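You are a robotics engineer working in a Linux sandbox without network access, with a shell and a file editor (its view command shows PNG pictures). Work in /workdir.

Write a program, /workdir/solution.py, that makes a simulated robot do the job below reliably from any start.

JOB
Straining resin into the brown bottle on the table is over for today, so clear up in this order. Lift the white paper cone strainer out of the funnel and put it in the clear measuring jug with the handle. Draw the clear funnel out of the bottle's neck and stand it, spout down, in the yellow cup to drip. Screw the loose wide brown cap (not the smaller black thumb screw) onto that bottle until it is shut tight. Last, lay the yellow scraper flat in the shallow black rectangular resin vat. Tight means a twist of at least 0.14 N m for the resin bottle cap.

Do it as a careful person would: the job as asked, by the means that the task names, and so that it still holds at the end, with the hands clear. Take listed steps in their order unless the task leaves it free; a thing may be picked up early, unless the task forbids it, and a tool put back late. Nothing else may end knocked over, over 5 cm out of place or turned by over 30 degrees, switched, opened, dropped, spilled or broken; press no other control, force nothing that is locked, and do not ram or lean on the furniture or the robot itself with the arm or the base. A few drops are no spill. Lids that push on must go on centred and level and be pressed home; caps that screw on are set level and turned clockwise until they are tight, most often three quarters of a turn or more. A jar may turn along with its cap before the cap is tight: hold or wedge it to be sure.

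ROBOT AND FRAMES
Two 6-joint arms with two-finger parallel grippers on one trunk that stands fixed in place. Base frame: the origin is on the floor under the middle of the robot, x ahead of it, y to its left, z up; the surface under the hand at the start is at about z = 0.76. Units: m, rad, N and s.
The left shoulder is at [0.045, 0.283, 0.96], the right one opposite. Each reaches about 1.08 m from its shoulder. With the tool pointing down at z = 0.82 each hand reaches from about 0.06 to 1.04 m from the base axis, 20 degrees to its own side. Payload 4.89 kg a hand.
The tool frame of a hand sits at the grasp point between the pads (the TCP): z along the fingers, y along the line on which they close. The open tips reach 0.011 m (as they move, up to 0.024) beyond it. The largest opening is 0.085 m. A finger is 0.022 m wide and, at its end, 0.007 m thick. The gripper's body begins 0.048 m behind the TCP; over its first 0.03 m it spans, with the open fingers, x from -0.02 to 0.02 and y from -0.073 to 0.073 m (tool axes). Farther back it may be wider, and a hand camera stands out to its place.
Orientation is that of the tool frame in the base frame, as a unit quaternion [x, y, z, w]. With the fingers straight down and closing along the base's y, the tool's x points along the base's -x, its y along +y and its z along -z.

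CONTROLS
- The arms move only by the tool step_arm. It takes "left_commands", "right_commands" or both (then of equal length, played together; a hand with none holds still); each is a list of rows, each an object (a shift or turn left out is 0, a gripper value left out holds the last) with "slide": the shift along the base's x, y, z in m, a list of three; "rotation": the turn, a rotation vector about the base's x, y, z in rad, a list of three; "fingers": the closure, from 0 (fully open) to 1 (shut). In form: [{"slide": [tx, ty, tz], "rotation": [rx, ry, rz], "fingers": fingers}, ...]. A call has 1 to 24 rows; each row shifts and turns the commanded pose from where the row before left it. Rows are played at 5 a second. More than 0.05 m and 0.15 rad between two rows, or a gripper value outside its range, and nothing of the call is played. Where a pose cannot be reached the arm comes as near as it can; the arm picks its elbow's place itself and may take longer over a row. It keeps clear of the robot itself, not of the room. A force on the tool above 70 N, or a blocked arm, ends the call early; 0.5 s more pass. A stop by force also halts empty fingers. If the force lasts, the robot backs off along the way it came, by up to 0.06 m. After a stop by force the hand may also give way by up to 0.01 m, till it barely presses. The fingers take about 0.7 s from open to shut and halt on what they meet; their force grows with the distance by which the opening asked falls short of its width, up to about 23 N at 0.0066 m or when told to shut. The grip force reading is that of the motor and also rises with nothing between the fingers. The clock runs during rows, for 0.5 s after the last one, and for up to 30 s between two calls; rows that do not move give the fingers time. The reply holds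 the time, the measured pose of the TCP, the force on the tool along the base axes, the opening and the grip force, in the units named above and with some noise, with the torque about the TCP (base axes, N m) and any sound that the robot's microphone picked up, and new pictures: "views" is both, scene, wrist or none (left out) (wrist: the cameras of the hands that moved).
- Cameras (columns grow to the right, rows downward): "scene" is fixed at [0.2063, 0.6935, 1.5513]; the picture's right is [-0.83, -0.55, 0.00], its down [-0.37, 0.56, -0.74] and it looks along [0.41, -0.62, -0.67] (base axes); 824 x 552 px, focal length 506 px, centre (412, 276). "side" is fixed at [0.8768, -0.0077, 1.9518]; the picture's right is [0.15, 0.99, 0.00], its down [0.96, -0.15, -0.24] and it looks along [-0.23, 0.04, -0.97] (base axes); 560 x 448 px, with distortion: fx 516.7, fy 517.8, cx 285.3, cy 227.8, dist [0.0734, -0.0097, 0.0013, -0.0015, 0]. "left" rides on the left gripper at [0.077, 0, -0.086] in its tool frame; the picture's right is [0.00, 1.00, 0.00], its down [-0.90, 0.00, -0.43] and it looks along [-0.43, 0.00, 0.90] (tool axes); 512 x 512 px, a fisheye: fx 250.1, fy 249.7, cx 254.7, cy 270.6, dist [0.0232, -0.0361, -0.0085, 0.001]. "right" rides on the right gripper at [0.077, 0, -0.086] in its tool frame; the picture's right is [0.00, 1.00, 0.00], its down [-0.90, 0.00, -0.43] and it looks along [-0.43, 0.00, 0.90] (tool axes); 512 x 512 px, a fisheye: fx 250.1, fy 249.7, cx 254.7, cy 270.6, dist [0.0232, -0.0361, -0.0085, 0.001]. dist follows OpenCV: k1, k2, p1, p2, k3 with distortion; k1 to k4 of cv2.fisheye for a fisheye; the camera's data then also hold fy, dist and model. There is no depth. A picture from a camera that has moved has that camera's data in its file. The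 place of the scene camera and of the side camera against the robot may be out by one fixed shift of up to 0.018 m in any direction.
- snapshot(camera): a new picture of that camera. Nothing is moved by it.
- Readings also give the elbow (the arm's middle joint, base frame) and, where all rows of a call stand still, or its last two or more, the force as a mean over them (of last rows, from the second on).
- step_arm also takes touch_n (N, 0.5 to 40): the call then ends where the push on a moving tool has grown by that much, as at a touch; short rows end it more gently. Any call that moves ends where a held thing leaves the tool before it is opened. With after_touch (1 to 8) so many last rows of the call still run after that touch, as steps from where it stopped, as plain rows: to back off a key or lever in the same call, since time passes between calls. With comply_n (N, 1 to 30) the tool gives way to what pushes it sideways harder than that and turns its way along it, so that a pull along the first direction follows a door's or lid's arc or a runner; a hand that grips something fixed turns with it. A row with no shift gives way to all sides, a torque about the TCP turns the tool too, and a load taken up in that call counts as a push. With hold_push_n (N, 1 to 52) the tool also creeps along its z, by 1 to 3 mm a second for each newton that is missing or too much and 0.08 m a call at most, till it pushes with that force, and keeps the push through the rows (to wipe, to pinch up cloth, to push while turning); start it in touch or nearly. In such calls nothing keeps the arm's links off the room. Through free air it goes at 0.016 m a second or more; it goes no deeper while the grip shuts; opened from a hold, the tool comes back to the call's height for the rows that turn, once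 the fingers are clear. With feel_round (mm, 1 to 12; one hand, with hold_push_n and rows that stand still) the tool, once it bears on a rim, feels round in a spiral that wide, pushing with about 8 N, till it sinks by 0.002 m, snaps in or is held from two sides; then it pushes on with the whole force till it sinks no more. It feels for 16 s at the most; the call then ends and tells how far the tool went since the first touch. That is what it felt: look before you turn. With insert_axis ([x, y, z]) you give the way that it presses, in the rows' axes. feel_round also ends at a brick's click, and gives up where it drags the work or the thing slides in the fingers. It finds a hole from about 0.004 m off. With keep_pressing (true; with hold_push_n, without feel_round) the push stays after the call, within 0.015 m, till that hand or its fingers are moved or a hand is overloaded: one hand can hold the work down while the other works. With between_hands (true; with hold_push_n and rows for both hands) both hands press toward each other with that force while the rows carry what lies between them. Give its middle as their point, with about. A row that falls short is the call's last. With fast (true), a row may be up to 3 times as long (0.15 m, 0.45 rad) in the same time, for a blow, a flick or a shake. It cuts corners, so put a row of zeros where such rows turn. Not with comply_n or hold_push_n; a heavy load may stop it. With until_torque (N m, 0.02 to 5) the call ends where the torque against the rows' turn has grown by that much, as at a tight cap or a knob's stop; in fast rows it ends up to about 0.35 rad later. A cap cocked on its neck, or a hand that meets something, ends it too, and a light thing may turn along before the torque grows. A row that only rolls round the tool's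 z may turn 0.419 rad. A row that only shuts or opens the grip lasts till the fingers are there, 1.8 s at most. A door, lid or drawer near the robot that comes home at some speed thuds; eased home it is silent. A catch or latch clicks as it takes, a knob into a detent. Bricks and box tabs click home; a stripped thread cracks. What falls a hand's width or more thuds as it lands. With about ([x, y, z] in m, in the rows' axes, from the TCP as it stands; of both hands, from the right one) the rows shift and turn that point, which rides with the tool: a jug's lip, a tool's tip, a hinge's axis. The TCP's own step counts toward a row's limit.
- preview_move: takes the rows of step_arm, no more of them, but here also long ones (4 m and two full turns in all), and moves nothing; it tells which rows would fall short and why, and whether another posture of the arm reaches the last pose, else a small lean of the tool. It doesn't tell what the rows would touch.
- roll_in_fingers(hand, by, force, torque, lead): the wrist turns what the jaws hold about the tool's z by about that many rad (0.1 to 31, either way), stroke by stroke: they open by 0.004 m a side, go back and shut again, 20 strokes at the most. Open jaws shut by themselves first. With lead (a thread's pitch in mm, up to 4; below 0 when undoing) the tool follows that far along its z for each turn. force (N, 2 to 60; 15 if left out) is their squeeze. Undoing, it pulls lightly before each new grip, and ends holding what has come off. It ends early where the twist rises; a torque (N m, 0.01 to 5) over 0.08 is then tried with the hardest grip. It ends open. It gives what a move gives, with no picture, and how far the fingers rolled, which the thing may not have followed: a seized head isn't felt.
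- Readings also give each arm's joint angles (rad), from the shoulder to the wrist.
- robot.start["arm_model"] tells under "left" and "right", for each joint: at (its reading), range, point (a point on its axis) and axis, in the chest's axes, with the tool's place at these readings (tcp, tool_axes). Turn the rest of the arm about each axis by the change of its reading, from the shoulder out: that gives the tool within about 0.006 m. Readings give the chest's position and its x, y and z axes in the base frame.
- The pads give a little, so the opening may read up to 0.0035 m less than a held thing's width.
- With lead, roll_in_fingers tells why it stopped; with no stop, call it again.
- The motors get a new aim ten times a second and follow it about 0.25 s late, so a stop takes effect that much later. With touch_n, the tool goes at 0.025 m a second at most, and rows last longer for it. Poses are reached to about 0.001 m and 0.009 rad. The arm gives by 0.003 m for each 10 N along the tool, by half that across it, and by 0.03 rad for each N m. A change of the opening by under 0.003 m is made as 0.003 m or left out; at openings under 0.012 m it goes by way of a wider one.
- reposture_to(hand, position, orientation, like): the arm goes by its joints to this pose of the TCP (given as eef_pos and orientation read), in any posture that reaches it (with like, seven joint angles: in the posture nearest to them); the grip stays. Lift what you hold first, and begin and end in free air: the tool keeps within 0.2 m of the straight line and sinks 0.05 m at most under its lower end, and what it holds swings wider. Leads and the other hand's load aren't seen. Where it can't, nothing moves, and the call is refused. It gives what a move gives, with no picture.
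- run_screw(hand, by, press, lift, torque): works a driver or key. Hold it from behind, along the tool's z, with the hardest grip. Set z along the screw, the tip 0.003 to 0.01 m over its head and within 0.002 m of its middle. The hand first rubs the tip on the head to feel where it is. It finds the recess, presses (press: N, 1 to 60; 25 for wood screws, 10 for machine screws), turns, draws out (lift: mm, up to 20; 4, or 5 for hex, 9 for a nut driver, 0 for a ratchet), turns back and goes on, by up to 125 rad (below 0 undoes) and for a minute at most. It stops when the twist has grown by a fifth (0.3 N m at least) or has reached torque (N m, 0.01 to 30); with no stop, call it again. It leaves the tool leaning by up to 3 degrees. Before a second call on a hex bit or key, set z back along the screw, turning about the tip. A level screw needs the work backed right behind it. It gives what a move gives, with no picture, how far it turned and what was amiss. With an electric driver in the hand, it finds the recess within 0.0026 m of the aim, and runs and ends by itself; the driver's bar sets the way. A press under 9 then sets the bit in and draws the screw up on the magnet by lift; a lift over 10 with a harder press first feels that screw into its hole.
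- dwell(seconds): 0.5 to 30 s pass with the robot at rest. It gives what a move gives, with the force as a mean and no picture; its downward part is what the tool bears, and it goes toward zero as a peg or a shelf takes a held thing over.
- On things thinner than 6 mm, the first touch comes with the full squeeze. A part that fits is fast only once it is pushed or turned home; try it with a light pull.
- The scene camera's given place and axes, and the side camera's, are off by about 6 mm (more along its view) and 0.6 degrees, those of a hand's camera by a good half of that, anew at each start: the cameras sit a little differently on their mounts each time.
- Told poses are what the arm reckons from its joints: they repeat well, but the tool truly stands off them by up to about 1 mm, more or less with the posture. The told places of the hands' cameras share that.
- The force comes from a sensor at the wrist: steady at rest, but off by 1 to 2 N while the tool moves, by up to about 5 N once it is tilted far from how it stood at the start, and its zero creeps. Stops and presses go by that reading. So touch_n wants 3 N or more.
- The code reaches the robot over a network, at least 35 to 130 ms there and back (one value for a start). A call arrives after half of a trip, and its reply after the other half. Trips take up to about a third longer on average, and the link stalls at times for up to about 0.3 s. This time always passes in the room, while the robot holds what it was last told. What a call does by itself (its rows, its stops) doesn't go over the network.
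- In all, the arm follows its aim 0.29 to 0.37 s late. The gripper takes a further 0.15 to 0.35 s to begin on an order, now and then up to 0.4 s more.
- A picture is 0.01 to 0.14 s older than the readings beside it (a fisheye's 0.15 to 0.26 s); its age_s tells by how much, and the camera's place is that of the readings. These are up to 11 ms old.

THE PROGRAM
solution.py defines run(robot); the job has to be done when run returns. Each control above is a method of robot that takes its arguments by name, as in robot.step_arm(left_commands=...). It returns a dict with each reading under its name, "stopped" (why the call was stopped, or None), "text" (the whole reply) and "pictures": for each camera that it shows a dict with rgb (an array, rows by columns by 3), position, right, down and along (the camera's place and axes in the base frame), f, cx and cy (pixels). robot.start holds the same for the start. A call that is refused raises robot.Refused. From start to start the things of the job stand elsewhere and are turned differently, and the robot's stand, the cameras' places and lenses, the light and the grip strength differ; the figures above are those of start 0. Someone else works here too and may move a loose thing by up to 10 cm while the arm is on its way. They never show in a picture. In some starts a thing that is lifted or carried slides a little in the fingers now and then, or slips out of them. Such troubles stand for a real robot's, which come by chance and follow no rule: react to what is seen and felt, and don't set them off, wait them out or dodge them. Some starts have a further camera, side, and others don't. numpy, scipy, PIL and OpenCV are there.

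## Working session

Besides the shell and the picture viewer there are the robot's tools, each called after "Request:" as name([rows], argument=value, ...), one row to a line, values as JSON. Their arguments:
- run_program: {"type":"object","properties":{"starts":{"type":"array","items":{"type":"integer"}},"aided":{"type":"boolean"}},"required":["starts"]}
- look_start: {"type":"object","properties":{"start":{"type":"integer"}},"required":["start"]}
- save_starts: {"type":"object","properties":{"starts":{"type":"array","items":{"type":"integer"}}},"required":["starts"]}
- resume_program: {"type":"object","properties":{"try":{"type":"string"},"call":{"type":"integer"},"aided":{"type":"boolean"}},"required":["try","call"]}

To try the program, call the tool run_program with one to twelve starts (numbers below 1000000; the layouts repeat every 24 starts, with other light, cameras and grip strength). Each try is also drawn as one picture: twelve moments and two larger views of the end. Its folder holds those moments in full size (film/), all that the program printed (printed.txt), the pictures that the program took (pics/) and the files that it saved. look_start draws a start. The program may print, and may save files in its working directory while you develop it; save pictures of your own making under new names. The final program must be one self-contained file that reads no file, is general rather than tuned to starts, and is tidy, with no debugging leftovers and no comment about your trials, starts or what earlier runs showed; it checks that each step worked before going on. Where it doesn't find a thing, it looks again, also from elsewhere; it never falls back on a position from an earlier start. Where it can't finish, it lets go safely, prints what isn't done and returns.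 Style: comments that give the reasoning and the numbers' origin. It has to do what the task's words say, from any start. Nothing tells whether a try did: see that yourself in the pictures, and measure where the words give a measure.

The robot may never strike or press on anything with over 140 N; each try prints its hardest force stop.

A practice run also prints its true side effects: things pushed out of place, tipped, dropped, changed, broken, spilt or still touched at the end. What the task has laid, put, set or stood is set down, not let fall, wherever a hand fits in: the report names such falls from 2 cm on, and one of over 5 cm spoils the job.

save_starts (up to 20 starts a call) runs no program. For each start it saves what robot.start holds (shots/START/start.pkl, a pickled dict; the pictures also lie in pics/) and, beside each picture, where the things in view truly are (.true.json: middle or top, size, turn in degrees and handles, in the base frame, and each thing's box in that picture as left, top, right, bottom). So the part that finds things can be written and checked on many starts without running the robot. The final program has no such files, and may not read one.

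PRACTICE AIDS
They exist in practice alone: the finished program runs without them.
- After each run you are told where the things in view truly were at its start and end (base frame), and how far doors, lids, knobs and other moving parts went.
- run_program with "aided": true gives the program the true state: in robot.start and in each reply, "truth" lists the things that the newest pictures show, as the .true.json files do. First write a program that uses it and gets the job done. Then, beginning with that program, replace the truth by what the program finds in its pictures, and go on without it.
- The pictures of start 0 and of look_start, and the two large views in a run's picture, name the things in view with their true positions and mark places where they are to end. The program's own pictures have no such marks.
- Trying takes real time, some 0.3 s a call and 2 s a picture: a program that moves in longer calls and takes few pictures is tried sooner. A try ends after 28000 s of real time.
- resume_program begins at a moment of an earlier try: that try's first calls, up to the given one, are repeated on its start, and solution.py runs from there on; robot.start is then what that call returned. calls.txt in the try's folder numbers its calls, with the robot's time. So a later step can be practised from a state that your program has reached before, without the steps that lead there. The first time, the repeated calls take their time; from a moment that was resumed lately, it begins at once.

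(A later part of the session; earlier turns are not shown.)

```bash
cd /workdir && cat src/40_room.py src/50_arm.py src/60_cell.py
```

```text
# ---------------------------------------------------------------------------------------------
# What else stands in the way
# ---------------------------------------------------------------------------------------------

def clutter_heights(views, table):
    """How high other things may stand on the table, as (grid, heights).

    Space through which any view shows the bare table is empty. What is left over, from the table up,
    holds the things, and errs on the safe side.
    """
    grid = Grid(WORK_AREA, 0.005)
    masks = [is_table(view.colour, table).astype(np.float32) for view in views]
    heights, solid = np.zeros(grid.shape), None
    for level in np.arange(0.005, 0.24, 0.01):
        bare, seen = np.zeros(grid.shape), np.zeros(grid.shape)
        for view, mask in zip(views, masks):
            share, sharpness = view.from_above(grid, TABLE + level, mask)
            bare += (sharpness > 0.02) & (share > 0.9)
            seen += sharpness > 0.02
        if solid is None:
            # The floor round the table is not bare table either, but nothing stands there.
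            top = np.argwhere(ndimage.binary_opening(bare > 0.6 * seen, iterations=4))[:, ::-1].astype(np.int32)
            top = cv2.fillConvexPoly(np.zeros(grid.shape, np.uint8), cv2.convexHull(top), 1)
            solid = np.maximum.accumulate(ndimage.binary_erosion(top, iterations=4), 0)
        solid &= ndimage.binary_opening((seen > 0) & (bare == 0))
        heights[solid] = level + 0.005
    return grid, heights


# The work lamp's white shade hangs over the table, at the height of the wrists: a cone with its rim down.
LAMP = Shape([Wall(circle(0.187, 0.0), circle(0.045, 0.14), "near", None)], circle(0.187, 0.0), *WHITE)
LAMP_RIM = 1.20


def find_lamp(views):
    """The pose of the lamp's shade (None if none is seen): a cone that is white inside its flanks, and not outside."""
    places = np.stack(np.meshgrid(np.arange(0.8, 1.35, 0.015), np.arange(-0.7, 0.7, 0.015), [LAMP_RIM]), -1)
    places = places.reshape(-1, 3)
    heights, shares = (np.ravel(a) for a in np.meshgrid(np.linspace(0.02, 0.12, 5), np.linspace(-1, 1, 8)))
    radii = np.interp(heights, [0, 0.14], [0.187, 0.045])
    total = np.zeros(len(places))
    for view in views:
        across = unit(np.cross(places - view.eye, UP))[:, None]
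        for sign, offsets in ((1, shares * (radii - 0.015)), (-1, np.sign(shares) * (radii + 0.03))):
            colour, shown = view.at_pixels(view.project(places[:, None] + offsets[:, None] * across
                                                        + heights[:, None] * UP)[0])
            total += sign * ((LAMP.likeness(colour) - 0.5) * shown).mean(1)
    pose, support = fit(LAMP, frame(places[total.argmax()]), views, ON_LEVEL + [0, 0, 0.01, 0, 0, 0], 0.03)
    return pose if support > 0.3 else None


# Solids that enclose each thing, in its own frame: lower radius, upper radius, from z, to z, and half the
# length and width of a rectangle that the round section is swept over. The jug's takes in its handle, at any yaw.
BULK = {
    "strainer": [(0.006, 0.093, 0.0, 0.125, 0, 0)],
    "funnel": [(0.007, 0.007, 0.0, 0.025, 0, 0), (0.009, 0.048, 0.025, 0.086, 0, 0)],
    "bottle": [(0.0375, 0.0375, 0.0, 0.135, 0, 0), (0.022, 0.022, 0.135, 0.173, 0, 0)],
    "jug": [(0.085, 0.1, 0.0, 0.145, 0, 0)],
    "cup": [(0.028, 0.037, 0.0, 0.1, 0, 0)],
    "cap": [(0.0215, 0.0215, 0.0, 0.022, 0, 0)],
    "vat": [(0.01, 0.01, 0.0, 0.027, 0.08, 0.045)],
    "scraper": [(0.011, 0.011, 0.0, 0.01, 0.06, 0.008)],
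    "lamp": [(0.19, 0.05, 0.0, 0.15, 0, 0), (0.05, 0.05, -0.09, 0.0, 0, 0)],
    "lamp stand": [(0.02, 0.02, -0.07, 0.0, 0.15, 0.25)],
}


def bulk_points(name, extra=0.0):
    """Points on the outside of a thing's bulk, grown by extra."""
    round_about = heading(AROUND[2::5])
    return np.concatenate([round_about * (radius + extra) + np.sign(round_about) * [x, y, 0] + z * UP
                           for low, high, bottom, top, x, y in BULK[name]
                           for radius, z in ((low, bottom), ((low + high) / 2, (bottom + top) / 2), (high, top + extra))])


def bulk_distance(name, pose, points):
    """Signed distance of points from a thing's bulk."""
    local = (points - pose[:3, 3]) @ pose[:3, :3]
    nearest = np.inf
    for low, high, bottom, top, x, y in BULK[name]:
        out = np.hypot(np.maximum(abs(local[..., 0]) - x, 0), np.maximum(abs(local[..., 1]) - y, 0))
        up, tall, flare = local[..., 2] - bottom, top - bottom, high - low
        past_end = abs(up - tall / 2) - tall / 2
        to_end = np.hypot(np.maximum(out - np.where(up < tall / 2, low, high), 0), past_end)
        share = np.clip(((out - low) * flare + up * tall) / (flare ** 2 + tall ** 2), 0, 1)
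        past_flank = out - low - share * flare
        distance = np.minimum(to_end, np.hypot(past_flank, up - share * tall))
        nearest = np.minimum(nearest, np.where((past_flank < 0) & (past_end < 0), -distance, distance))
    return nearest


class Clutter:
    """Distances from the things on the table that are no part of the job."""

    CELL = 0.01

    def __init__(self, grid, heights):
        self.origin = np.r_[grid.origin + grid.step / 2, TABLE + self.CELL / 2]
        heights = heights.reshape(len(heights) // 2, 2, -1, 2).max((1, 3))
        solid = (heights[..., None] > (np.arange(36) + 0.5) * self.CELL) & (heights[..., None] > 0.015)
        solid[-1, -1, 0] = True         # a far corner, so that distances are defined on a bare table too
        outside, inside = (ndimage.distance_transform_edt(part) for part in (~solid, solid))
        self.field = np.where(solid, 0.5 - inside, outside - 0.5) * self.CELL

    def distance(self, points):
        return ndimage.map_coordinates(self.field, np.moveaxis((points - self.origin) / self.CELL, -1, 0),
                                       order=1, mode="nearest")


# ---------------------------------------------------------------------------------------------
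# The arms' shape and reach
# ---------------------------------------------------------------------------------------------
# A hand's pose is six numbers: the TCP, a yaw about the vertical, and the fingers' lean from straight down
# (its direction in the yawed axes times its angle). Going straight between two poses of equal lean keeps a
# held thing upright, and since the yaw is not wrapped, it never takes the last joint through its stop.

DOWN = np.diag([-1.0, 1.0, -1.0])
CAMERA = np.array([0.077, 0.0, -0.086])     # in the tool frame, as given
CAMERA_LEAN = 0.445                         # of its axis towards the fingers, as given


def leaning(lean):
    return turn(np.stack([lean[..., 1], -lean[..., 0], 0 * lean[..., 0]], -1))


def tools_of(poses):
    """Tool frames (n, 4, 4) of poses (n, 6)."""
    poses = np.atleast_2d(poses)
    tools = np.tile(np.eye(4), (len(poses), 1, 1))
    tools[:, :3, :3] = turn(poses[:, 3:4] * UP) @ leaning(poses[:, 4:]) @ DOWN
    tools[:, :3, 3] = poses[:, :3]
    return tools


def tool_of(pose):
    return tools_of(pose)[0]


class Posture:
    """Where an arm's joints lie for tool frames (n, 4, 4), elbow up. Lengths are those of arm_model."""

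    def __init__(self, hand, tools):
        side, pointing = SIDE[hand], tools[:, :3, 2]
        self.base = np.array([0.06, side * 0.42, 0.96])
        self.wrist = tools[:, :3, 3] - 0.242 * pointing
        out = norm((self.wrist - self.base)[:, :2])
        # The forearm swings in an upright plane, and the wrist stands 0.134 off it, towards the robot's middle.
        self.plane = azimuth(self.wrist - self.base) + side * np.arcsin(np.minimum(0.134 / out, 1))
        self.outward = side * heading(self.plane + np.pi / 2)
        stub = unit(np.cross(pointing, side * self.outward))
        self.bend = self.wrist - 0.1 * stub
        self.fore = self.bend + 0.134 * self.outward
        span, direction = norm(self.fore - self.base), unit(self.fore - self.base)
        along = (0.425 ** 2 - 0.392 ** 2 + span ** 2) / (2 * span)
        rise = np.sqrt(np.maximum(0.425 ** 2 - along ** 2, 0))
        self.elbow = self.base + along[:, None] * direction + rise[:, None] * np.cross(direction, side * self.outward)
        self.roll = np.arctan2((np.cross(stub, tools[:, :3, 0]) * pointing).sum(1), -(stub * tools[:, :3, 0]).sum(1))
        # Room left before the arm is stretched or folded, or the wrist's axes line up; scaled like a clearance.
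        self.slack = np.min([2 * (0.808 - span), span - 0.22, out - 0.2,
                             0.3 * (0.93 - abs((pointing * self.outward).sum(1)))], 0)


def poses_of(hand, tools):
    """Poses (n, 6) of tool frames, with the yaw that the last joint can take."""
    tools = np.reshape(tools, (-1, 4, 4))
    pointing, posture = tools[:, :3, 2], Posture(hand, tools)
    angle = np.arccos(np.clip(-pointing[:, 2], -1, 1))
    upright = np.swapaxes(leaning(angle[:, None] * unit(pointing[:, :2])), 1, 2) @ tools[:, :3, :3] @ DOWN
    yaw = posture.plane + posture.roll + wrap(azimuth(upright[:, :, 0]) - posture.plane - posture.roll)
    return np.c_[tools[:, :3, 3], yaw, angle[:, None] * heading(azimuth(pointing) - yaw)[:, :2]]


def shifted(poses, shift):
    """Poses moved by a shift in the base frame."""
    return poses + np.concatenate([shift, np.zeros(np.shape(shift))], -1)


def backed(poses, distance):
    """Poses drawn back along the fingers."""
    return shifted(poses, -distance * tools_of(poses)[:, :3, 2].reshape(np.shape(poses)[:-1] + (3,)))


# Spheres (x, y, z, radius in the tool frame) round the gripper's body, its camera and the block opposite.
GRIPPER = np.array([(0, 0.05, -0.075, 0.021), (0, -0.05, -0.075, 0.021), (0, 0, -0.09, 0.038), (0, 0, -0.125, 0.04),
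                    (0, 0, -0.16, 0.04), (0.083, 0.008, -0.1, 0.025), (0.083, -0.008, -0.1, 0.025),
                    (0.05, 0, -0.115, 0.02), (-0.04, 0, -0.104, 0.026)])


def finger_spheres(opening):
    tip, half = tip_reach(opening), opening / 2
    return np.array([(0, side * (half + out), tip - back, radius) for side in (-1, 1)
                     for out, back, radius in ((0.004, 0.01, 0.011), (0.006, 0.03, 0.012), (0.015, 0.052, 0.018))])


class Body:
    """Spheres (n, k, 4) that enclose an arm at n poses: its links, its gripper, and its fingers with their load."""

    def __init__(self, hand, poses, opening, load=np.zeros((0, 3))):
        poses = np.atleast_2d(poses)
        tools = tools_of(poses)
        arm = Posture(hand, tools)
        shoulder, upper_end = (point - 0.138 * arm.outward for point in (arm.base, arm.elbow))

        def link(a, b, count, radius):
            centres = np.linspace(a, b, count, axis=1)
            return np.dstack([centres, np.full(centres.shape[:2], radius)])

        def on_tool(spheres):
            centres = np.einsum("nij,kj->nki", tools[:, :3, :3], spheres[:, :3]) + tools[:, None, :3, 3]
            return np.dstack([centres, np.tile(spheres[:, 3], (len(poses), 1))])

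        self.forearm = link(arm.elbow, arm.fore, 8, 0.05)
        self.links = np.hstack([link(shoulder, upper_end, 6, 0.062), link(upper_end, arm.elbow, 3, 0.065), self.forearm,
                                link(arm.fore + 0.015 * arm.outward, arm.bend, 4, 0.046),
                                link(arm.bend + 0.15 * (arm.bend - arm.wrist), arm.wrist, 3, 0.046),
                                link(arm.wrist - 0.018 * tools[:, :3, 2], arm.wrist + 0.05 * tools[:, :3, 2], 3, 0.044)])
        self.gripper = on_tool(GRIPPER)
        self.front = on_tool(np.r_[finger_spheres(opening), np.c_[load, np.full(len(load), 0.002)]])
        self.all = np.hstack([self.links, self.gripper, self.front])
        roll = poses[:, 3] - arm.plane
        roll += wrap(arm.roll - roll)
        self.slack = np.minimum(arm.slack, 0.3 * (2.98 - abs(roll)))        # the last joint stops at 3.05


def gap(first, second):
    """The least gap between two sets of spheres, for each of n poses."""
    a, b = first[..., :3], second[..., :3]
    squares = (a ** 2).sum(2)[:, :, None] + (b ** 2).sum(2)[:, None] - 2 * a @ np.swapaxes(b, 1, 2)
    return (np.sqrt(np.maximum(squares, 0)) - first[:, :, None, 3] - second[:, None, :, 3]).min((1, 2))


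def crowding(clearance):
    """What a clearance costs in choosing between ways: nothing from 0.05 on, 1 at nought, and steeply more below."""
    return (np.maximum(0.05 - clearance, 0) / 0.05) ** 2 + BLOCKED * (clearance < 0) * (1 - clearance)


BLOCKED = 100.0


def spaced(corners, step, swing):
    """Poses along straight lines through the corners, no more than a step and a swing apart."""
    result = [corners[0]]
    for a, b in zip(corners, corners[1:]):
        need = max(norm(b[:3] - a[:3]) / step, (abs(b[3] - a[3]) + norm(b[4:] - a[4:])) / swing)
        result.extend(np.linspace(a, b, int(need) + 2)[1:])
    return np.array(result)


# ---------------------------------------------------------------------------------------------
# The robot in its room: moving and looking
# ---------------------------------------------------------------------------------------------

OPEN = 0.085
SURE = 0.25         # the score from which a thing counts as found; things score 0.4 to 0.8 in the clear
STILL = 0.35        # the support from which it is still in its place; its edges give 0.45 or more, bare table 0.2


def closure(opening):
    """The gripper value for an opening."""
    return float(np.clip(1 - opening / 0.087, 0, 1)) if opening < OPEN else 0.0


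def mirrored(hand, left_pose):
    return np.asarray(left_pose) * [1, SIDE[hand], 1, SIDE[hand], 1, SIDE[hand]]


def parking(hand):
    """Out of the other arm's way and clear of all things, with the camera on the middle of the table."""
    return mirrored(hand, [0.44, 0.44, 1.15, -0.7, 0.35, 0.0])


class Cell:
    """The robot, and what it knows of the room."""

    def __init__(self, robot):
        self.robot, self.reading = robot, robot.start
        self.mount = {hand: np.zeros(6) for hand in SIDE}
        self.things = {}                                # name: its pose, as last seen or carried to
        self.load = {hand: None for hand in SIDE}       # (name, its pose in the tool frame)
        self.lost = set()                               # names of the things that are not where they were
        self.unsettled = set()                          # names of those that have fallen, and must be set down anew
        self.clutter = None
        self.random = np.random.default_rng(0)

    # --- readings

    def call(self, control, **arguments):
        """Use one of the robot's controls, and keep track of what the hands carry."""
        try:
            self.reading = getattr(self.robot, control)(**arguments)
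        except self.robot.Refused as refusal:
            raise Trouble(f"{control} was refused: {refusal}") from refusal
        for hand, load in self.load.items():
            if load:
                self.things[load[0]] = self.tool(hand) @ load[1]
            if load and f"({hand} hand): the held thing left" in str(self.reading["stopped"]):
                self.slipped(hand)
        return self.reading

    def slipped(self, hand):
        """A load has left the fingers. Till it is found, it is taken to lie under them."""
        name, self.load[hand] = self.load[hand][0], None
        self.things[name] = standing(*self.things[name][:2, 3])
        self.lost.add(name)
        self.unsettled.add(name)
        raise Trouble(f"the {name} has slipped out of the fingers")

    def tool(self, hand):
        return frame(self.reading[f"{hand}_eef_pos"], Rotation.from_quat(self.reading[f"{hand}_orientation"]).as_matrix())

    def pose(self, hand):
        return poses_of(hand, self.tool(hand))[0]

    def opening(self, hand):
        return float(np.clip(self.reading[f"{hand}_width"], 0, OPEN))

    def body(self, hand, poses=None, opening=None, load=None):
        """The arm at some poses; as it is now, in whatever is left out."""
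        load = self.load[hand] if load is None else load
        return Body(hand, self.pose(hand) if poses is None else poses, self.opening(hand) if opening is None else opening,
                    carry(load[1], bulk_points(load[0])) if load else np.zeros((0, 3)))

    # --- planning

    def cost(self, hand, poses, opening=None, load=None, touching=(), absent=(), parked=False):
        """How hemmed in the arm is at each pose; BLOCKED or more if it can't be there.

        Fingers and load may meet what touching names; things in absent don't count. With parked, the
        other arm is taken to be parked by then.
        """
        load = self.load[hand] if load is None else load
        body = self.body(hand, poses, opening, load)
        behind = np.hstack([body.links, body.gripper])
        gaps = [body.slack, gap(body.gripper, body.forearm), body.gripper[..., 0].min(1) - 0.2]   # 0.2: the trunk
        for name, pose in self.things.items():
            if name not in absent and not (load and name == load[0]):
                spheres = behind if name in touching else body.all
                gaps.append((bulk_distance(name, pose, spheres[..., :3]) - spheres[..., 3]).min(1))
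        spheres = behind if "table" in touching else body.all
        gaps.append((spheres[..., 2] - spheres[..., 3]).min(1) - TABLE)
        if self.clutter:
            # The clutter is known too large, so reaching up to 0.02 into it is costly but not ruled out.
            clear = (self.clutter.distance(body.all[..., :3]) - body.all[..., 3]).min(1)
            gaps.append(np.maximum(clear, (clear + 0.02) / 3))
        other = Body(OTHER[hand], parking(OTHER[hand]), OPEN) if parked else self.body(OTHER[hand], load=())
        gaps.append(gap(body.all, other.all) - 0.01)
        return crowding(np.array(gaps)).sum(0)

    def route(self, hand, goal, **conditions):
        """Corners of a roomy way to the goal: the best of some plain ways, then bettered by random changes."""
        start = self.pose(hand)

        def best_of(ways):
            paths = [spaced([start, *way, goal], 0.02, 0.12) for way in ways]
            costs = self.cost(hand, np.concatenate(paths), **conditions)
            costs = np.split(costs, np.cumsum([len(path) for path in paths])[:-1])
            best = int(np.argmin([cost.sum() + 0.04 * len(cost) for cost in costs]))
            return ways[best], costs[best]

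        ways = [[]]
        for height in (0.86, 0.94, 1.02, 1.1, 1.18):
            for pull in (0.0, 0.1, 0.2):        # towards the robot, to come out from under the lamp
                ends = [shifted(end, np.array([-np.clip(end[0] - 0.6, 0, pull), 0, max(height - end[2], 0)]))
                        for end in (start, goal)]
                ways += [ends, ends[:1], ends[1:]]
        way, cost = best_of(ways)
        for spread in (0.08, 0.08, 0.05, 0.05, 0.03, 0.03):
            if cost.max() < max(cost[0], cost[-1]) + 0.1 < BLOCKED:
                break
            corners = np.array(way if len(way) > 1 else spaced([start, *way, goal], 0.01, 0.05))
            corners = corners if len(way) > 1 else corners[[len(corners) // 3, 2 * len(corners) // 3]]
            scale = spread * np.array([1, 1, 1, 3, 0, 0] if self.load[hand] else [1, 1, 1, 3, 2, 2])
            way, cost = best_of([way] + [list(corners + self.random.normal(size=corners.shape) * scale)
                                         for _ in range(30)])
        blocked = cost >= BLOCKED
        if blocked[-1] or blocked[np.argmin(blocked):].any():       # a way out of a tight spot is allowed
            raise NoWay(f"the {hand} arm has no clear way")
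        return [*way, goal]

    # --- moving

    def rows(self, hand, poses):
        tools = np.r_[[self.tool(hand)], tools_of(poses)]
        turns = Rotation.from_matrix(tools[1:, :3, :3] @ np.swapaxes(tools[:-1, :3, :3], 1, 2)).as_rotvec()
        return [{"slide": slide.tolist(), "rotation": rotation.tolist()}
                for slide, rotation in zip(np.diff(tools[:, :3, 3], axis=0), turns)]

    def slide(self, hand, corners, step=0.035, opening=None, touch=None):
        """Go straight through the corners. With touch (N), stop at a touch and tell whether there was one."""
        poses = []
        for a, b in zip([self.pose(hand), *corners], corners):
            poses += [a] * bool(poses) + list(spaced([a, b], step, 3.5 * step)[1:])     # a pause keeps a corner sharp
        options = {"touch_n": touch} if touch else {}
        for first in range(0, len(poses), 24):
            rows = self.rows(hand, poses[first:first + 24])
            if opening is not None:
                rows[0]["fingers"] = closure(opening)
            stopped = self.call("step_arm", **{f"{hand}_commands": rows}, **options)["stopped"]
            if stopped and touch and "as was asked" in stopped:
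                return True
            if stopped:
                raise Trouble(f"the {hand} arm was stopped: {stopped}")
        if norm(self.pose(hand)[:3] - corners[-1][:3]) > 0.008:
            raise Trouble(f"the {hand} arm fell short")
        return False

    def go(self, hand, goal, opening=None, **conditions):
        """Go to a pose round whatever is in the way, more gently with a load."""
        widest = None if opening is None else max(opening, self.opening(hand))
        self.slide(hand, self.route(hand, goal, opening=widest, **conditions), 0.025 if self.load[hand] else 0.038, opening)

    def set_fingers(self, hand, opening):
        self.call("step_arm", **{f"{hand}_commands": [{"fingers": closure(opening)}]})

    def park(self, hand):
        if norm(self.pose(hand) - parking(hand)) > 0.03:
            self.go(hand, parking(hand), None if self.load[hand] else OPEN)

    def park_both(self):
        """One arm may stand in the other's way, so the first gets a second turn."""
        with contextlib.suppress(NoWay):
            self.park("left")
        self.park("right")
        self.park("left")

    # --- looking

    def views_in_reading(self, hands):
        views = []
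        for hand in hands:
            view = View(self.reading["pictures"][hand], self.tool(hand), self.opening(hand), self.mount[hand])
            view.hand, view.other_arm = hand, self.body(OTHER[hand], load=()).all[0]
            views.append(view)
        return views

    def look(self, *hands):
        """New pictures. A row at rest comes first, since a picture is up to 0.26 s older than its readings."""
        self.call("step_arm", views="wrist", **{f"{hand}_commands": [{}] for hand in hands})
        return self.views_in_reading(hands)

    def unblocked(self, name, views, place=None):
        """The views less what stands before or in a thing at a place, or before the table if no place is given."""
        opaque = ["strainer", "funnel", "bottle", "cup", "cap"] + ["scraper"] * (place is not None)
        others = {other: pose for other, pose in self.things.items() if other in opaque and other not in {name, *self.lost}}
        inside = [other for other, pose in others.items()
                  if place is not None and norm((pose - place)[:2, 3]) < 0.03 and pose[2, 3] > place[2, 3]]
        bodies = {other: carry(pose, bulk_points(other)) for other, pose in others.items()}
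        # The scraper's thin blade doesn't show against the vat's floor.
        sunk = [carry(place, BLADE)] if name == "scraper" and place is not None and self.in_vat(place) else []
        result = []
        for view in views:
            limit = np.inf if place is None else norm(carry(place, SHAPES[name].points).mean(0) - view.eye)
            before = [body for other, body in bodies.items() if other in inside or norm(body.mean(0) - view.eye) < limit]
            result.append(view.without(before + sunk, view.other_arm[norm(view.other_arm[:, :3] - view.eye) < limit]))
        return result

    def in_vat(self, pose):
        return "vat" in self.things and bulk_distance("vat", self.things["vat"], pose[:3, 3]) < -0.003

    def pile(self, name):
        """The things that stand in or on one another with this one, itself among them, from the bottom up."""
        away = {load[0] for load in self.load.values() if load} | self.lost
        near = [other for other, pose in self.things.items() if other in SHAPES and other not in away
                and norm(pose[:2, 3] - self.things[name][:2, 3]) < 0.025]
        return sorted({name, *near}, key=lambda other: self.things[other][2, 3])

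    def note(self, name, pose):
        """Keep a thing's new pose. If it has been moved, so has the rest of its pile."""
        shift = (pose - self.things[name])[:3, 3] * [1, 1, 0]
        for other in self.pile(name) if norm(shift) > 0.015 else []:
            self.things[other] = frame(shift) @ self.things[other]
        self.things[name] = pose

    def spot(self, name, views, far=0.115):
        """Find a thing again where it was, or as far from there as someone may have moved it."""
        shape, old = SHAPES[name], self.things[name]
        views = self.unblocked(name, views, old)
        pose, support = fit(shape, old, views, freedom_of(old))
        other, score = find(name, views, old[2, 3], old[:2, 3], far) if tilt_of(old) < 0.5 else (None, 0)
        if score > SURE:
            yaw = azimuth(old[:3, 0]) - azimuth(other[:3, 0])      # of the yaws that look alike, take the nearest
            other = other @ standing(0, 0, np.round(yaw / shape.period) * shape.period if shape.period else yaw, 0)
            other, other_support = fit(shape, other, views, freedom_of(old))
            if other_support > 1.15 * support:
                pose, support = other, other_support
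        if support < STILL:
            self.lost.add(name)
            raise Trouble(f"the {name} is not where it was")
        self.note(name, right_way_up(pose, views) if name == "cap" else pose)

    def check_load(self, hand, views):
        """See how the load sits in the fingers now; it may have slid down between them."""
        name, tool = self.load[hand][0], self.tool(hand)
        views = self.unblocked(name, views, self.things[name])
        down = tool[:3, 1] * tool[2, 1] - UP
        slides = np.array([0, 0.007, 0.014, 0.021])
        poses, supports = zip(*(fit(SHAPES[name], frame(slid * down) @ self.things[name], views, IN_GRIP, 0.008, tool)
                                for slid in slides))
        self.things[name] = poses[np.argmax(supports - 3 * slides)]         # in doubt, it has not slid
        self.load[hand] = name, np.linalg.inv(tool) @ self.things[name]
```

```bash
cd /workdir && cat src/70_job.py
```

```text
# ---------------------------------------------------------------------------------------------
# How each thing is handled
# ---------------------------------------------------------------------------------------------

# Heights of the things' lowest points where they rest.
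STRAINER_IN_FUNNEL, STRAINER_IN_JUG = 0.917, 0.828
FUNNEL_IN_BOTTLE, FUNNEL_IN_CUP = 0.891, 0.792
CAP_ON_NECK = 0.915
VAT_FLOOR = 0.764


def tool_frame(place, pointing, closing):
    closing = unit(closing - pointing * (closing @ pointing))
    return frame(place, np.stack([np.cross(closing, pointing), closing, pointing], 1))


def strainer_grips():
    """The paper's wall pinched at the rim, fingers along the cone, away from the ears."""
    grips = []
    for angle in np.radians([40, 57, 73, 90, 107, 123, 140]):
        for side in (0, np.pi):
            rim = strainer_rim(angle + side)
            normal = np.cross(rim, strainer_rim(angle + side + 0.01) - rim)
            grips += [(tool_frame(rim - 0.004 * unit(rim), -unit(rim), way * normal), 0.0) for way in (-1, 1)]
    return grips


def from_above(place, yaw, lean, opening, floor):
    """A grip with the tips' lower corners at the height floor, leaned about the line on which the fingers close."""
    pointing = np.sin(lean) * heading(yaw) - np.cos(lean) * UP
    height = floor + tip_reach(opening) * np.cos(lean) + 0.011 * abs(np.sin(lean))
    return tool_frame(np.array([*place, height]) - 0.015 * np.sin(lean) * heading(yaw), pointing, heading(yaw + np.pi / 2))


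def funnel_grips():
    """The funnel's wall, which leans 29.5 degrees, pinched with the tips 0.018 down from the rim; its hanging tab
    lies under one of the strainer's ears, along x, so grips there cost more. Overturned, it is taken by its spout."""
    grips = []
    for out in heading(AROUND[::3]):
        pointing = -np.sin(0.515) * out - np.cos(0.515) * UP
        grips += [(tool_frame(0.042 * out + 0.086 * UP - 0.006 * pointing, pointing, way * out), 3.0 * (abs(out[0]) > 0.7))
                  for way in (-1, 1)]
    return grips + [(OVERTURNED["funnel"] @ from_above((0, 0), yaw, lean, 0.012, 0.0635), 4 * abs(lean))
                    for yaw in AROUND[::3] for lean in (0, 0.2, -0.2, 0.4, -0.4)]


def cap_grips():
    """Across the cap from either end, with the tips 0.007 short of the other. They are leaned to reach farther, and
    steeply for a cap on its side; best the way that lowers the camera, which then sees the neck under the cap."""
    return [(end @ from_above((0, 0), yaw, lean, 0.043, max(0.007 - 0.01 * abs(lean), 0.0015)), max(4 * lean, -16 * lean))
            for end in (np.eye(4), OVERTURNED["cap"]) for yaw in AROUND[::3]
            for lean in (-0.35, -0.12, 0, 0.12, 0.25, 0.35, 0.45, 0.75, 1.05)]


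def scraper_grips():
    """Across the handle near the scraper's middle of weight, with the tips 0.002 above the table."""
    return [(from_above((along, 0), yaw, lean, 0.023, 0.002), 2 * abs(lean) + 10 * abs(along - 0.015))
            for along in (0.003, 0.015, 0.03) for yaw in (0, np.pi) for lean in np.arange(-4, 5) * 0.12]


class Handling:
    """How a thing is taken and put.

    grips: tool frames in the thing's frame, each with a cost. opening: of the fingers on the way in.
    width: the readings that a good grip gives. release: the opening that lets go.
    into: what it is put in, where it rests at the height rest; the hand aims for rest + short.
    play: how well it must be lined up. dip: how steeply the other hand best looks down at that.
    proud: how far any part of it may stand too high and it still rests properly.
    """

    def __init__(self, grips, opening, width, release, into, rest, short, play, dip, proud):
        self.grips, self.grip_costs = map(np.array, zip(*grips))
        self.opening, self.width, self.release = opening, width, release
        self.into, self.rest, self.short = into, rest, short
        self.play, self.dip, self.proud = play, dip, proud


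# The two cones are let go just short of home, where they would wedge; the cap and the scraper go on till they touch.
HANDLING = {
    "strainer": Handling(strainer_grips(), 0.03, (0.0008, 0.007), 0.02, "jug", STRAINER_IN_JUG, 0.006, 0.006, 0.45, 0.025),
    "funnel": Handling(funnel_grips(), 0.028, (0.0008, 0.016), 0.016, "cup", FUNNEL_IN_CUP, 0.006, 0.004, 0.45, 0.018),
    "cap": Handling(cap_grips(), 0.066, (0.038, 0.047), 0.06, "bottle", CAP_ON_NECK, -0.002, 0.0008, 0.15, 0.007),
    "scraper": Handling(scraper_grips(), 0.05, (0.016, 0.026), 0.038, "vat", VAT_FLOOR, -0.001, 0.0015, 0.6, 0.012),
}
BOTTLE_WIDTH = 0.069, 0.079
HOLDING_OUT = (0.62, 0.14, 1.12, 0.0, -0.9, -1.2)    # the left hand's pose for passing a thing to the right
HOVER = 0.07        # drawn back so far along the fingers, a hand has the grip's place in the middle of its picture


# ---------------------------------------------------------------------------------------------
# Taking and putting
# ---------------------------------------------------------------------------------------------

class Hands(Cell):

    def __init__(self, robot):
        super().__init__(robot)
        self.misses = []        # (name, grip) of grips that have failed

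    def holder(self, name):
        return next((hand for hand, load in self.load.items() if load and load[0] == name), None)

    def holds(self, hand):
        name = self.load[hand][0]
        narrowest, widest = BOTTLE_WIDTH if name == "bottle" else HANDLING[name].width
        return narrowest < self.opening(hand) < widest

    def clear_of(self, others, bottom):
        """How far to lift a thing whose lowest point is at the height bottom, to be well clear of the others."""
        tops = [self.things[other][2, 3] + BULK[other][-1][3] for other in others]
        return max(max(tops, default=TABLE) + 0.02 - bottom, 0.04)

    def way_out(self, name):
        """How far to lift a thing straight out of whatever it is in or on."""
        points = carry(self.things[name], bulk_points(name))
        bottom = points[:, 2].min()
        plumb_line = np.linspace(points.mean(0), [*points.mean(0)[:2], bottom - 0.015], 5)
        under = [other for other, pose in self.things.items()
                 if other in SHAPES and other != name and bulk_distance(other, pose, plumb_line).min() < 0]
        return self.clear_of(under, bottom) if under or bottom < TABLE + 0.02 else 0.0

    def places(self, name):
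        """The poses in which a thing may be put down."""
        how = HANDLING[name]
        container = self.things[how.into]
        yaws = azimuth(container[:3, 0]) + (np.array([0, np.pi]) if name == "scraper" else AROUND[::3])
        return np.array([standing(*container[:2, 3], yaw, how.rest + how.short) for yaw in yaws])

    def placing_costs(self, hand, name, hold):
        """The hand's poses for putting a thing down at each of its places, and their costs with the way in and out."""
        how = HANDLING[name]
        poses = poses_of(hand, self.places(name) @ np.linalg.inv(hold))
        way_in = np.r_[poses, shifted(poses, self.clear_of([how.into], how.rest) * UP)]
        costs = np.r_[self.cost(hand, way_in, how.release, (name, hold), (how.into, "table"), parked=True),
                      self.cost(hand, backed(poses, HOVER), how.release, (), absent=(name,), parked=True)]
        return poses, costs.reshape(3, -1).sum(0)

    def plan_pick(self, name, hands=SIDE):
        """The hand and the grip that leave most room, both at the thing and where it is to go."""
        how, pile, picks, best = HANDLING[name], self.pile(name), [], (np.inf, None, None)
        resting, lift = self.holder(name) is None, self.way_out(name)
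        grip_costs = how.grip_costs + sum(2.0 * (abs(how.grips - grip)[:, :3, 3].max(1) < 0.025)
                                          * (abs(how.grips[:, :3, 1] @ grip[:3, 1]) > 0.85)
                                          for missed, grip in self.misses if missed == name)
        for hand in hands:
            poses = poses_of(hand, self.things[name] @ how.grips)
            keys = np.r_[poses, backed(poses, HOVER), shifted(poses, lift * UP)]
            costs = self.cost(hand, keys, how.opening, (), (*pile, "table"), parked=resting).reshape(3, -1).sum(0)
            costs += grip_costs + 0.1 * abs(poses[:, 3] - Posture(hand, tools_of(poses)).plane)
            picks += zip(costs, [hand] * len(costs), how.grips, poses[:, 3])
        for cost, hand, grip, yaw in sorted(picks, key=lambda pick: pick[0]):
            if cost >= min(best[0], BLOCKED):
                break
            goals, later = self.placing_costs(hand, name, np.linalg.inv(grip))
            # A hand that can't put the thing in its place may still pass it on, as a last resort.
            cost += min((later + 0.1 * abs(goals[:, 3] - yaw)).min(), BLOCKED / 2 if resting else np.inf)
            if cost < best[0]:
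                best = cost, hand, grip
        if best[0] >= BLOCKED:
            raise Trouble(f"no hand can get at the {name}")
        return best[1:]

    def close_on(self, hand, name, grip, opening):
        self.set_fingers(hand, 0)
        self.load[hand] = name, np.linalg.inv(self.tool(hand)) @ self.things[name]
        if not self.holds(hand):
            self.misses.append((name, grip))
            self.let_go(hand, opening)
            raise Trouble(f"the fingers missed the {name}")

    def advance(self, hand, name, grip, now, then):
        """Go along the fingers from one distance before a grip to another, and stop if they meet anything."""
        pose = poses_of(hand, self.things[name] @ grip)[0]
        self.slide(hand, [backed(pose, now - 0.005), backed(pose, then)], 0.01, touch=3.5)
        if norm(self.pose(hand)[:3] - backed(pose, then)[:3]) > 0.004:
            self.misses.append((name, grip))
            self.draw_back(hand, HOVER - then)
            raise Trouble(f"the fingers met something on the way to the {name}")

    def grip(self, hand, name, grip, opening):
        """Take hold of a thing, with a fresh look before each stage of the way in. False if it lies otherwise."""
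        planned = self.things[name] @ grip
        self.park(OTHER[hand])
        self.go(hand, backed(poses_of(hand, planned)[0], HOVER), opening)
        for now, then in ((HOVER, HOVER / 2), (HOVER / 2, 0), (0, 0)):
            self.spot(name, self.look(hand))
            seen = self.things[name] @ grip
            if abs(seen - planned)[:3, 3].max() > 0.012 or abs(seen - planned)[:3, :3].max() > 0.2:
                self.draw_back(hand, HOVER - now)
                return False
            if now:
                self.advance(hand, name, grip, now, then)
        self.close_on(hand, name, grip, opening)
        return True

    def take(self, name):
        """Grip a thing with the hand that suits best, and return that hand."""
        for _ in range(4):
            hand, grip = self.plan_pick(name)
            if self.grip(hand, name, grip, HANDLING[name].opening):
                return hand
        raise Trouble(f"the {name} does not stay in place")

    def hand_over(self, giver):
        """Hold the load out for the other hand to take from the far end, which turns it over. Returns that hand."""
        name, taker = self.load[giver][0], OTHER[giver]
        opening = HANDLING[name].opening
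        self.park(taker)
        self.go(giver, mirrored(giver, HOLDING_OUT))
        self.check_load(giver, self.look(*SIDE))
        grip = self.plan_pick(name, [taker])[1]
        self.go(taker, backed(poses_of(taker, self.things[name] @ grip)[0], HOVER), opening)
        self.advance(taker, name, grip, HOVER, 0)
        self.close_on(taker, name, grip, opening)
        self.let_go(giver, opening)
        return taker

    def lift(self, hand, height, step=0.012):
        self.slide(hand, [shifted(self.pose(hand), height * UP)], step)

    def lift_clear(self, hand):
        height = self.way_out(self.load[hand][0])
        if height:
            self.lift(hand, height)

    def draw_back(self, hand, distance=HOVER):
        if distance:
            self.slide(hand, [backed(self.pose(hand), distance)], 0.015)

    def let_go(self, hand, opening):
        self.load[hand] = None
        self.set_fingers(hand, opening)
        self.draw_back(hand)

    def set_down(self, hand):
        """Lower the load onto a free bit of the table nearby, and let go when it touches."""
        name = self.load[hand][0]
        height = carry(self.things[name], bulk_points(name))[:, 2].min() - TABLE
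        shifts = block((-0.24, 0.24), (-0.24, 0.24), (-height, -height), 13)[::13]
        poses = shifted(self.pose(hand), shifts)
        costs = self.cost(hand, poses, touching=("table",)) + self.cost(hand, shifted(poses, 0.04 * UP))
        goal = poses[np.argmin(costs + 2 * norm(shifts))]
        self.go(hand, shifted(goal, 0.04 * UP))
        self.slide(hand, [shifted(goal, -0.02 * UP)], 0.005, touch=3)
        self.let_go(hand, HANDLING[name].opening)

    def watch(self, hand, target, dip, busy):
        """Have a hand look at a place from the side: clear of the other arm at the poses busy, and across the
        line on which that arm's camera looks. Where there is no room for that, it looks on from where it is."""
        way, distance, steeper = (np.ravel(a) for a in np.meshgrid(np.radians(np.arange(-135, 136, 15)),
                                                                  (0.22, 0.29, 0.38, 0.5, 0.7), (0, 0.2, 0.4)))
        slope = dip + steeper
        poses = np.c_[np.zeros((len(way), 3)), way, np.maximum(np.pi / 2 - slope - CAMERA_LEAN - 0.15, 0), 0 * way]
        sight = np.cos(slope)[:, None] * heading(way) - np.sin(slope)[:, None] * UP
        poses[:, :3] = target - distance[:, None] * sight - tools_of(poses)[:, :3, :3] @ CAMERA
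        line = np.linspace(target - 0.07 * sight, target - distance[:, None] * sight, 12, axis=1)
        others = self.body(OTHER[hand], np.array(busy)).all.reshape(1, -1, 4)
        hidden = gap(np.dstack([line, np.zeros(line.shape[:2])]), others) < 0.015
        for name, pose in self.things.items():
            if norm(pose[:2, 3] - target[:2]) > 0.025:
                hidden |= bulk_distance(name, pose, line).min(1) < 0.015
        costs = self.cost(hand, poses, OPEN, parked=True) + crowding(gap(self.body(hand, poses, OPEN).all, others) - 0.02)
        costs += 5 * hidden + 3 * distance + 2 * steeper
        costs += 2 * np.cos(way - azimuth(target - carry(tool_of(busy[0]), CAMERA))) ** 4
        for k in np.argsort(costs)[:3]:
            if costs[k] < BLOCKED:
                with contextlib.suppress(NoWay):
                    return self.go(hand, poses[k], OPEN)

    def line_up(self, name, into, views):
        """A level shift that betters how a held thing and its container were seen to lie to each other.

        Only what lies across each line of sight is used: there a thing's two flanks give its middle,
        and the camera's own errors are the same for both things.
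        """
        lines, offsets = list(0.15 * np.eye(3)), [0.0] * 3      # a weak pull towards no shift
        freedom = np.array([0.005, 0.005, 0.002, 1e-5, 1e-5, 1e-5])
        for view in views:
            shifts = []
            for thing in (name, into):
                old = self.things[thing]
                pose, support = fit(SHAPES[thing], old, self.unblocked(thing, [view], old), freedom, 0.006)
                shifts += [(pose - old)[:3, 3]] * (support > 0.3)
            if len(shifts) == 2:
                lines.append(unit(np.cross(self.things[into][:3, 3] - view.eye, UP)))
                offsets.append(lines[-1] @ (shifts[1] - shifts[0]))
        return np.linalg.lstsq(lines, offsets, rcond=None)[0]

    def aim(self, hand, choice):
        """The pose for putting the load down at one of its places, from new pictures of both."""
        name = self.load[hand][0]
        into, views = HANDLING[name].into, self.look(*SIDE)
        if not self.holds(hand):
            self.slipped(hand)
        self.check_load(hand, views)
        self.spot(into, views)
        pose = poses_of(hand, self.places(name)[choice] @ np.linalg.inv(self.load[hand][1]))[0]
        return shifted(pose, self.line_up(name, into, views))

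    def bring(self, hand, height):
        """Carry the load to a height above its place and line it up. Returns which place, and the pose for it."""
        name, goal = self.load[hand][0], None
        how = HANDLING[name]
        for _ in range(8):
            if goal is None:
                poses, costs = self.placing_costs(hand, name, self.load[hand][1])
                choice = np.argmin(costs + 0.1 * abs(poses[:, 3] - self.pose(hand)[3]))
                if costs[choice] >= BLOCKED:
                    raise Trouble(f"the {name} can't be brought to the {how.into}")
                goal = poses[choice]
                if norm(shifted(goal, height * UP) - self.pose(hand)) > 0.03:
                    self.park(OTHER[hand])
                    self.go(hand, shifted(goal, height * UP))
                self.watch(OTHER[hand], self.things[how.into][:3, 3] + BULK[how.into][-1][3] * UP, how.dip,
                           [self.pose(hand), goal, backed(goal, HOVER)])
            goal = self.aim(hand, choice)
            off = goal - self.pose(hand)
            if norm(off[:2]) > 0.02 or norm(off[3:]) > 0.25:
                goal = None
                continue
            self.slide(hand, [shifted(goal, height * UP)], 0.01)
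            if norm(off[:2]) < how.play:
                break
        if goal is None:
            raise Trouble(f"the {how.into} does not stay in place")
        return choice, goal

    def put(self, hand):
        """Let the load down into its place in two stages, looking after each, and let go only once it is there."""
        name = self.load[hand][0]
        how = HANDLING[name]
        height = self.clear_of([how.into], how.rest)
        for attempt in range(6):
            choice, goal = self.bring(hand, height)
            aside = np.r_[self.random.normal(size=2) * 0.0005 * attempt, 0]         # not the same miss again
            for stage in (height / 2 + 0.005, 0):
                touched = self.slide(hand, [shifted(goal, aside + stage * UP)], 0.005, touch=3)
                goal = self.aim(hand, choice)
                off = self.pose(hand) - goal
                if off[2] > stage + 0.008 or norm(off[:2]) > 0.012:         # on the rim it stays 0.013 or more too high
                    break
            else:
                if touched and how.short > 0:
                    self.lift(hand, 0.004)
                self.unsettled.discard(name)
                self.let_go(hand, how.release)
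                self.things[name] = standing(*self.things[how.into][:2, 3], azimuth(self.things[name][:3, 0]), how.rest)
                return
            self.lift(hand, max(height - off[2], 0.005))
        raise Trouble(f"the {name} does not go into the {how.into}")

    def in_place(self, name):
        """Whether a thing was last seen resting properly in its container."""
        how, pose, points = HANDLING[name], self.things[name], SHAPES[name].points
        return (name not in self.unsettled and norm(pose[:2, 3] - self.things[how.into][:2, 3]) < 0.025
                and (carry(pose, points) - points)[:, 2].max() < how.rest + how.proud)
```

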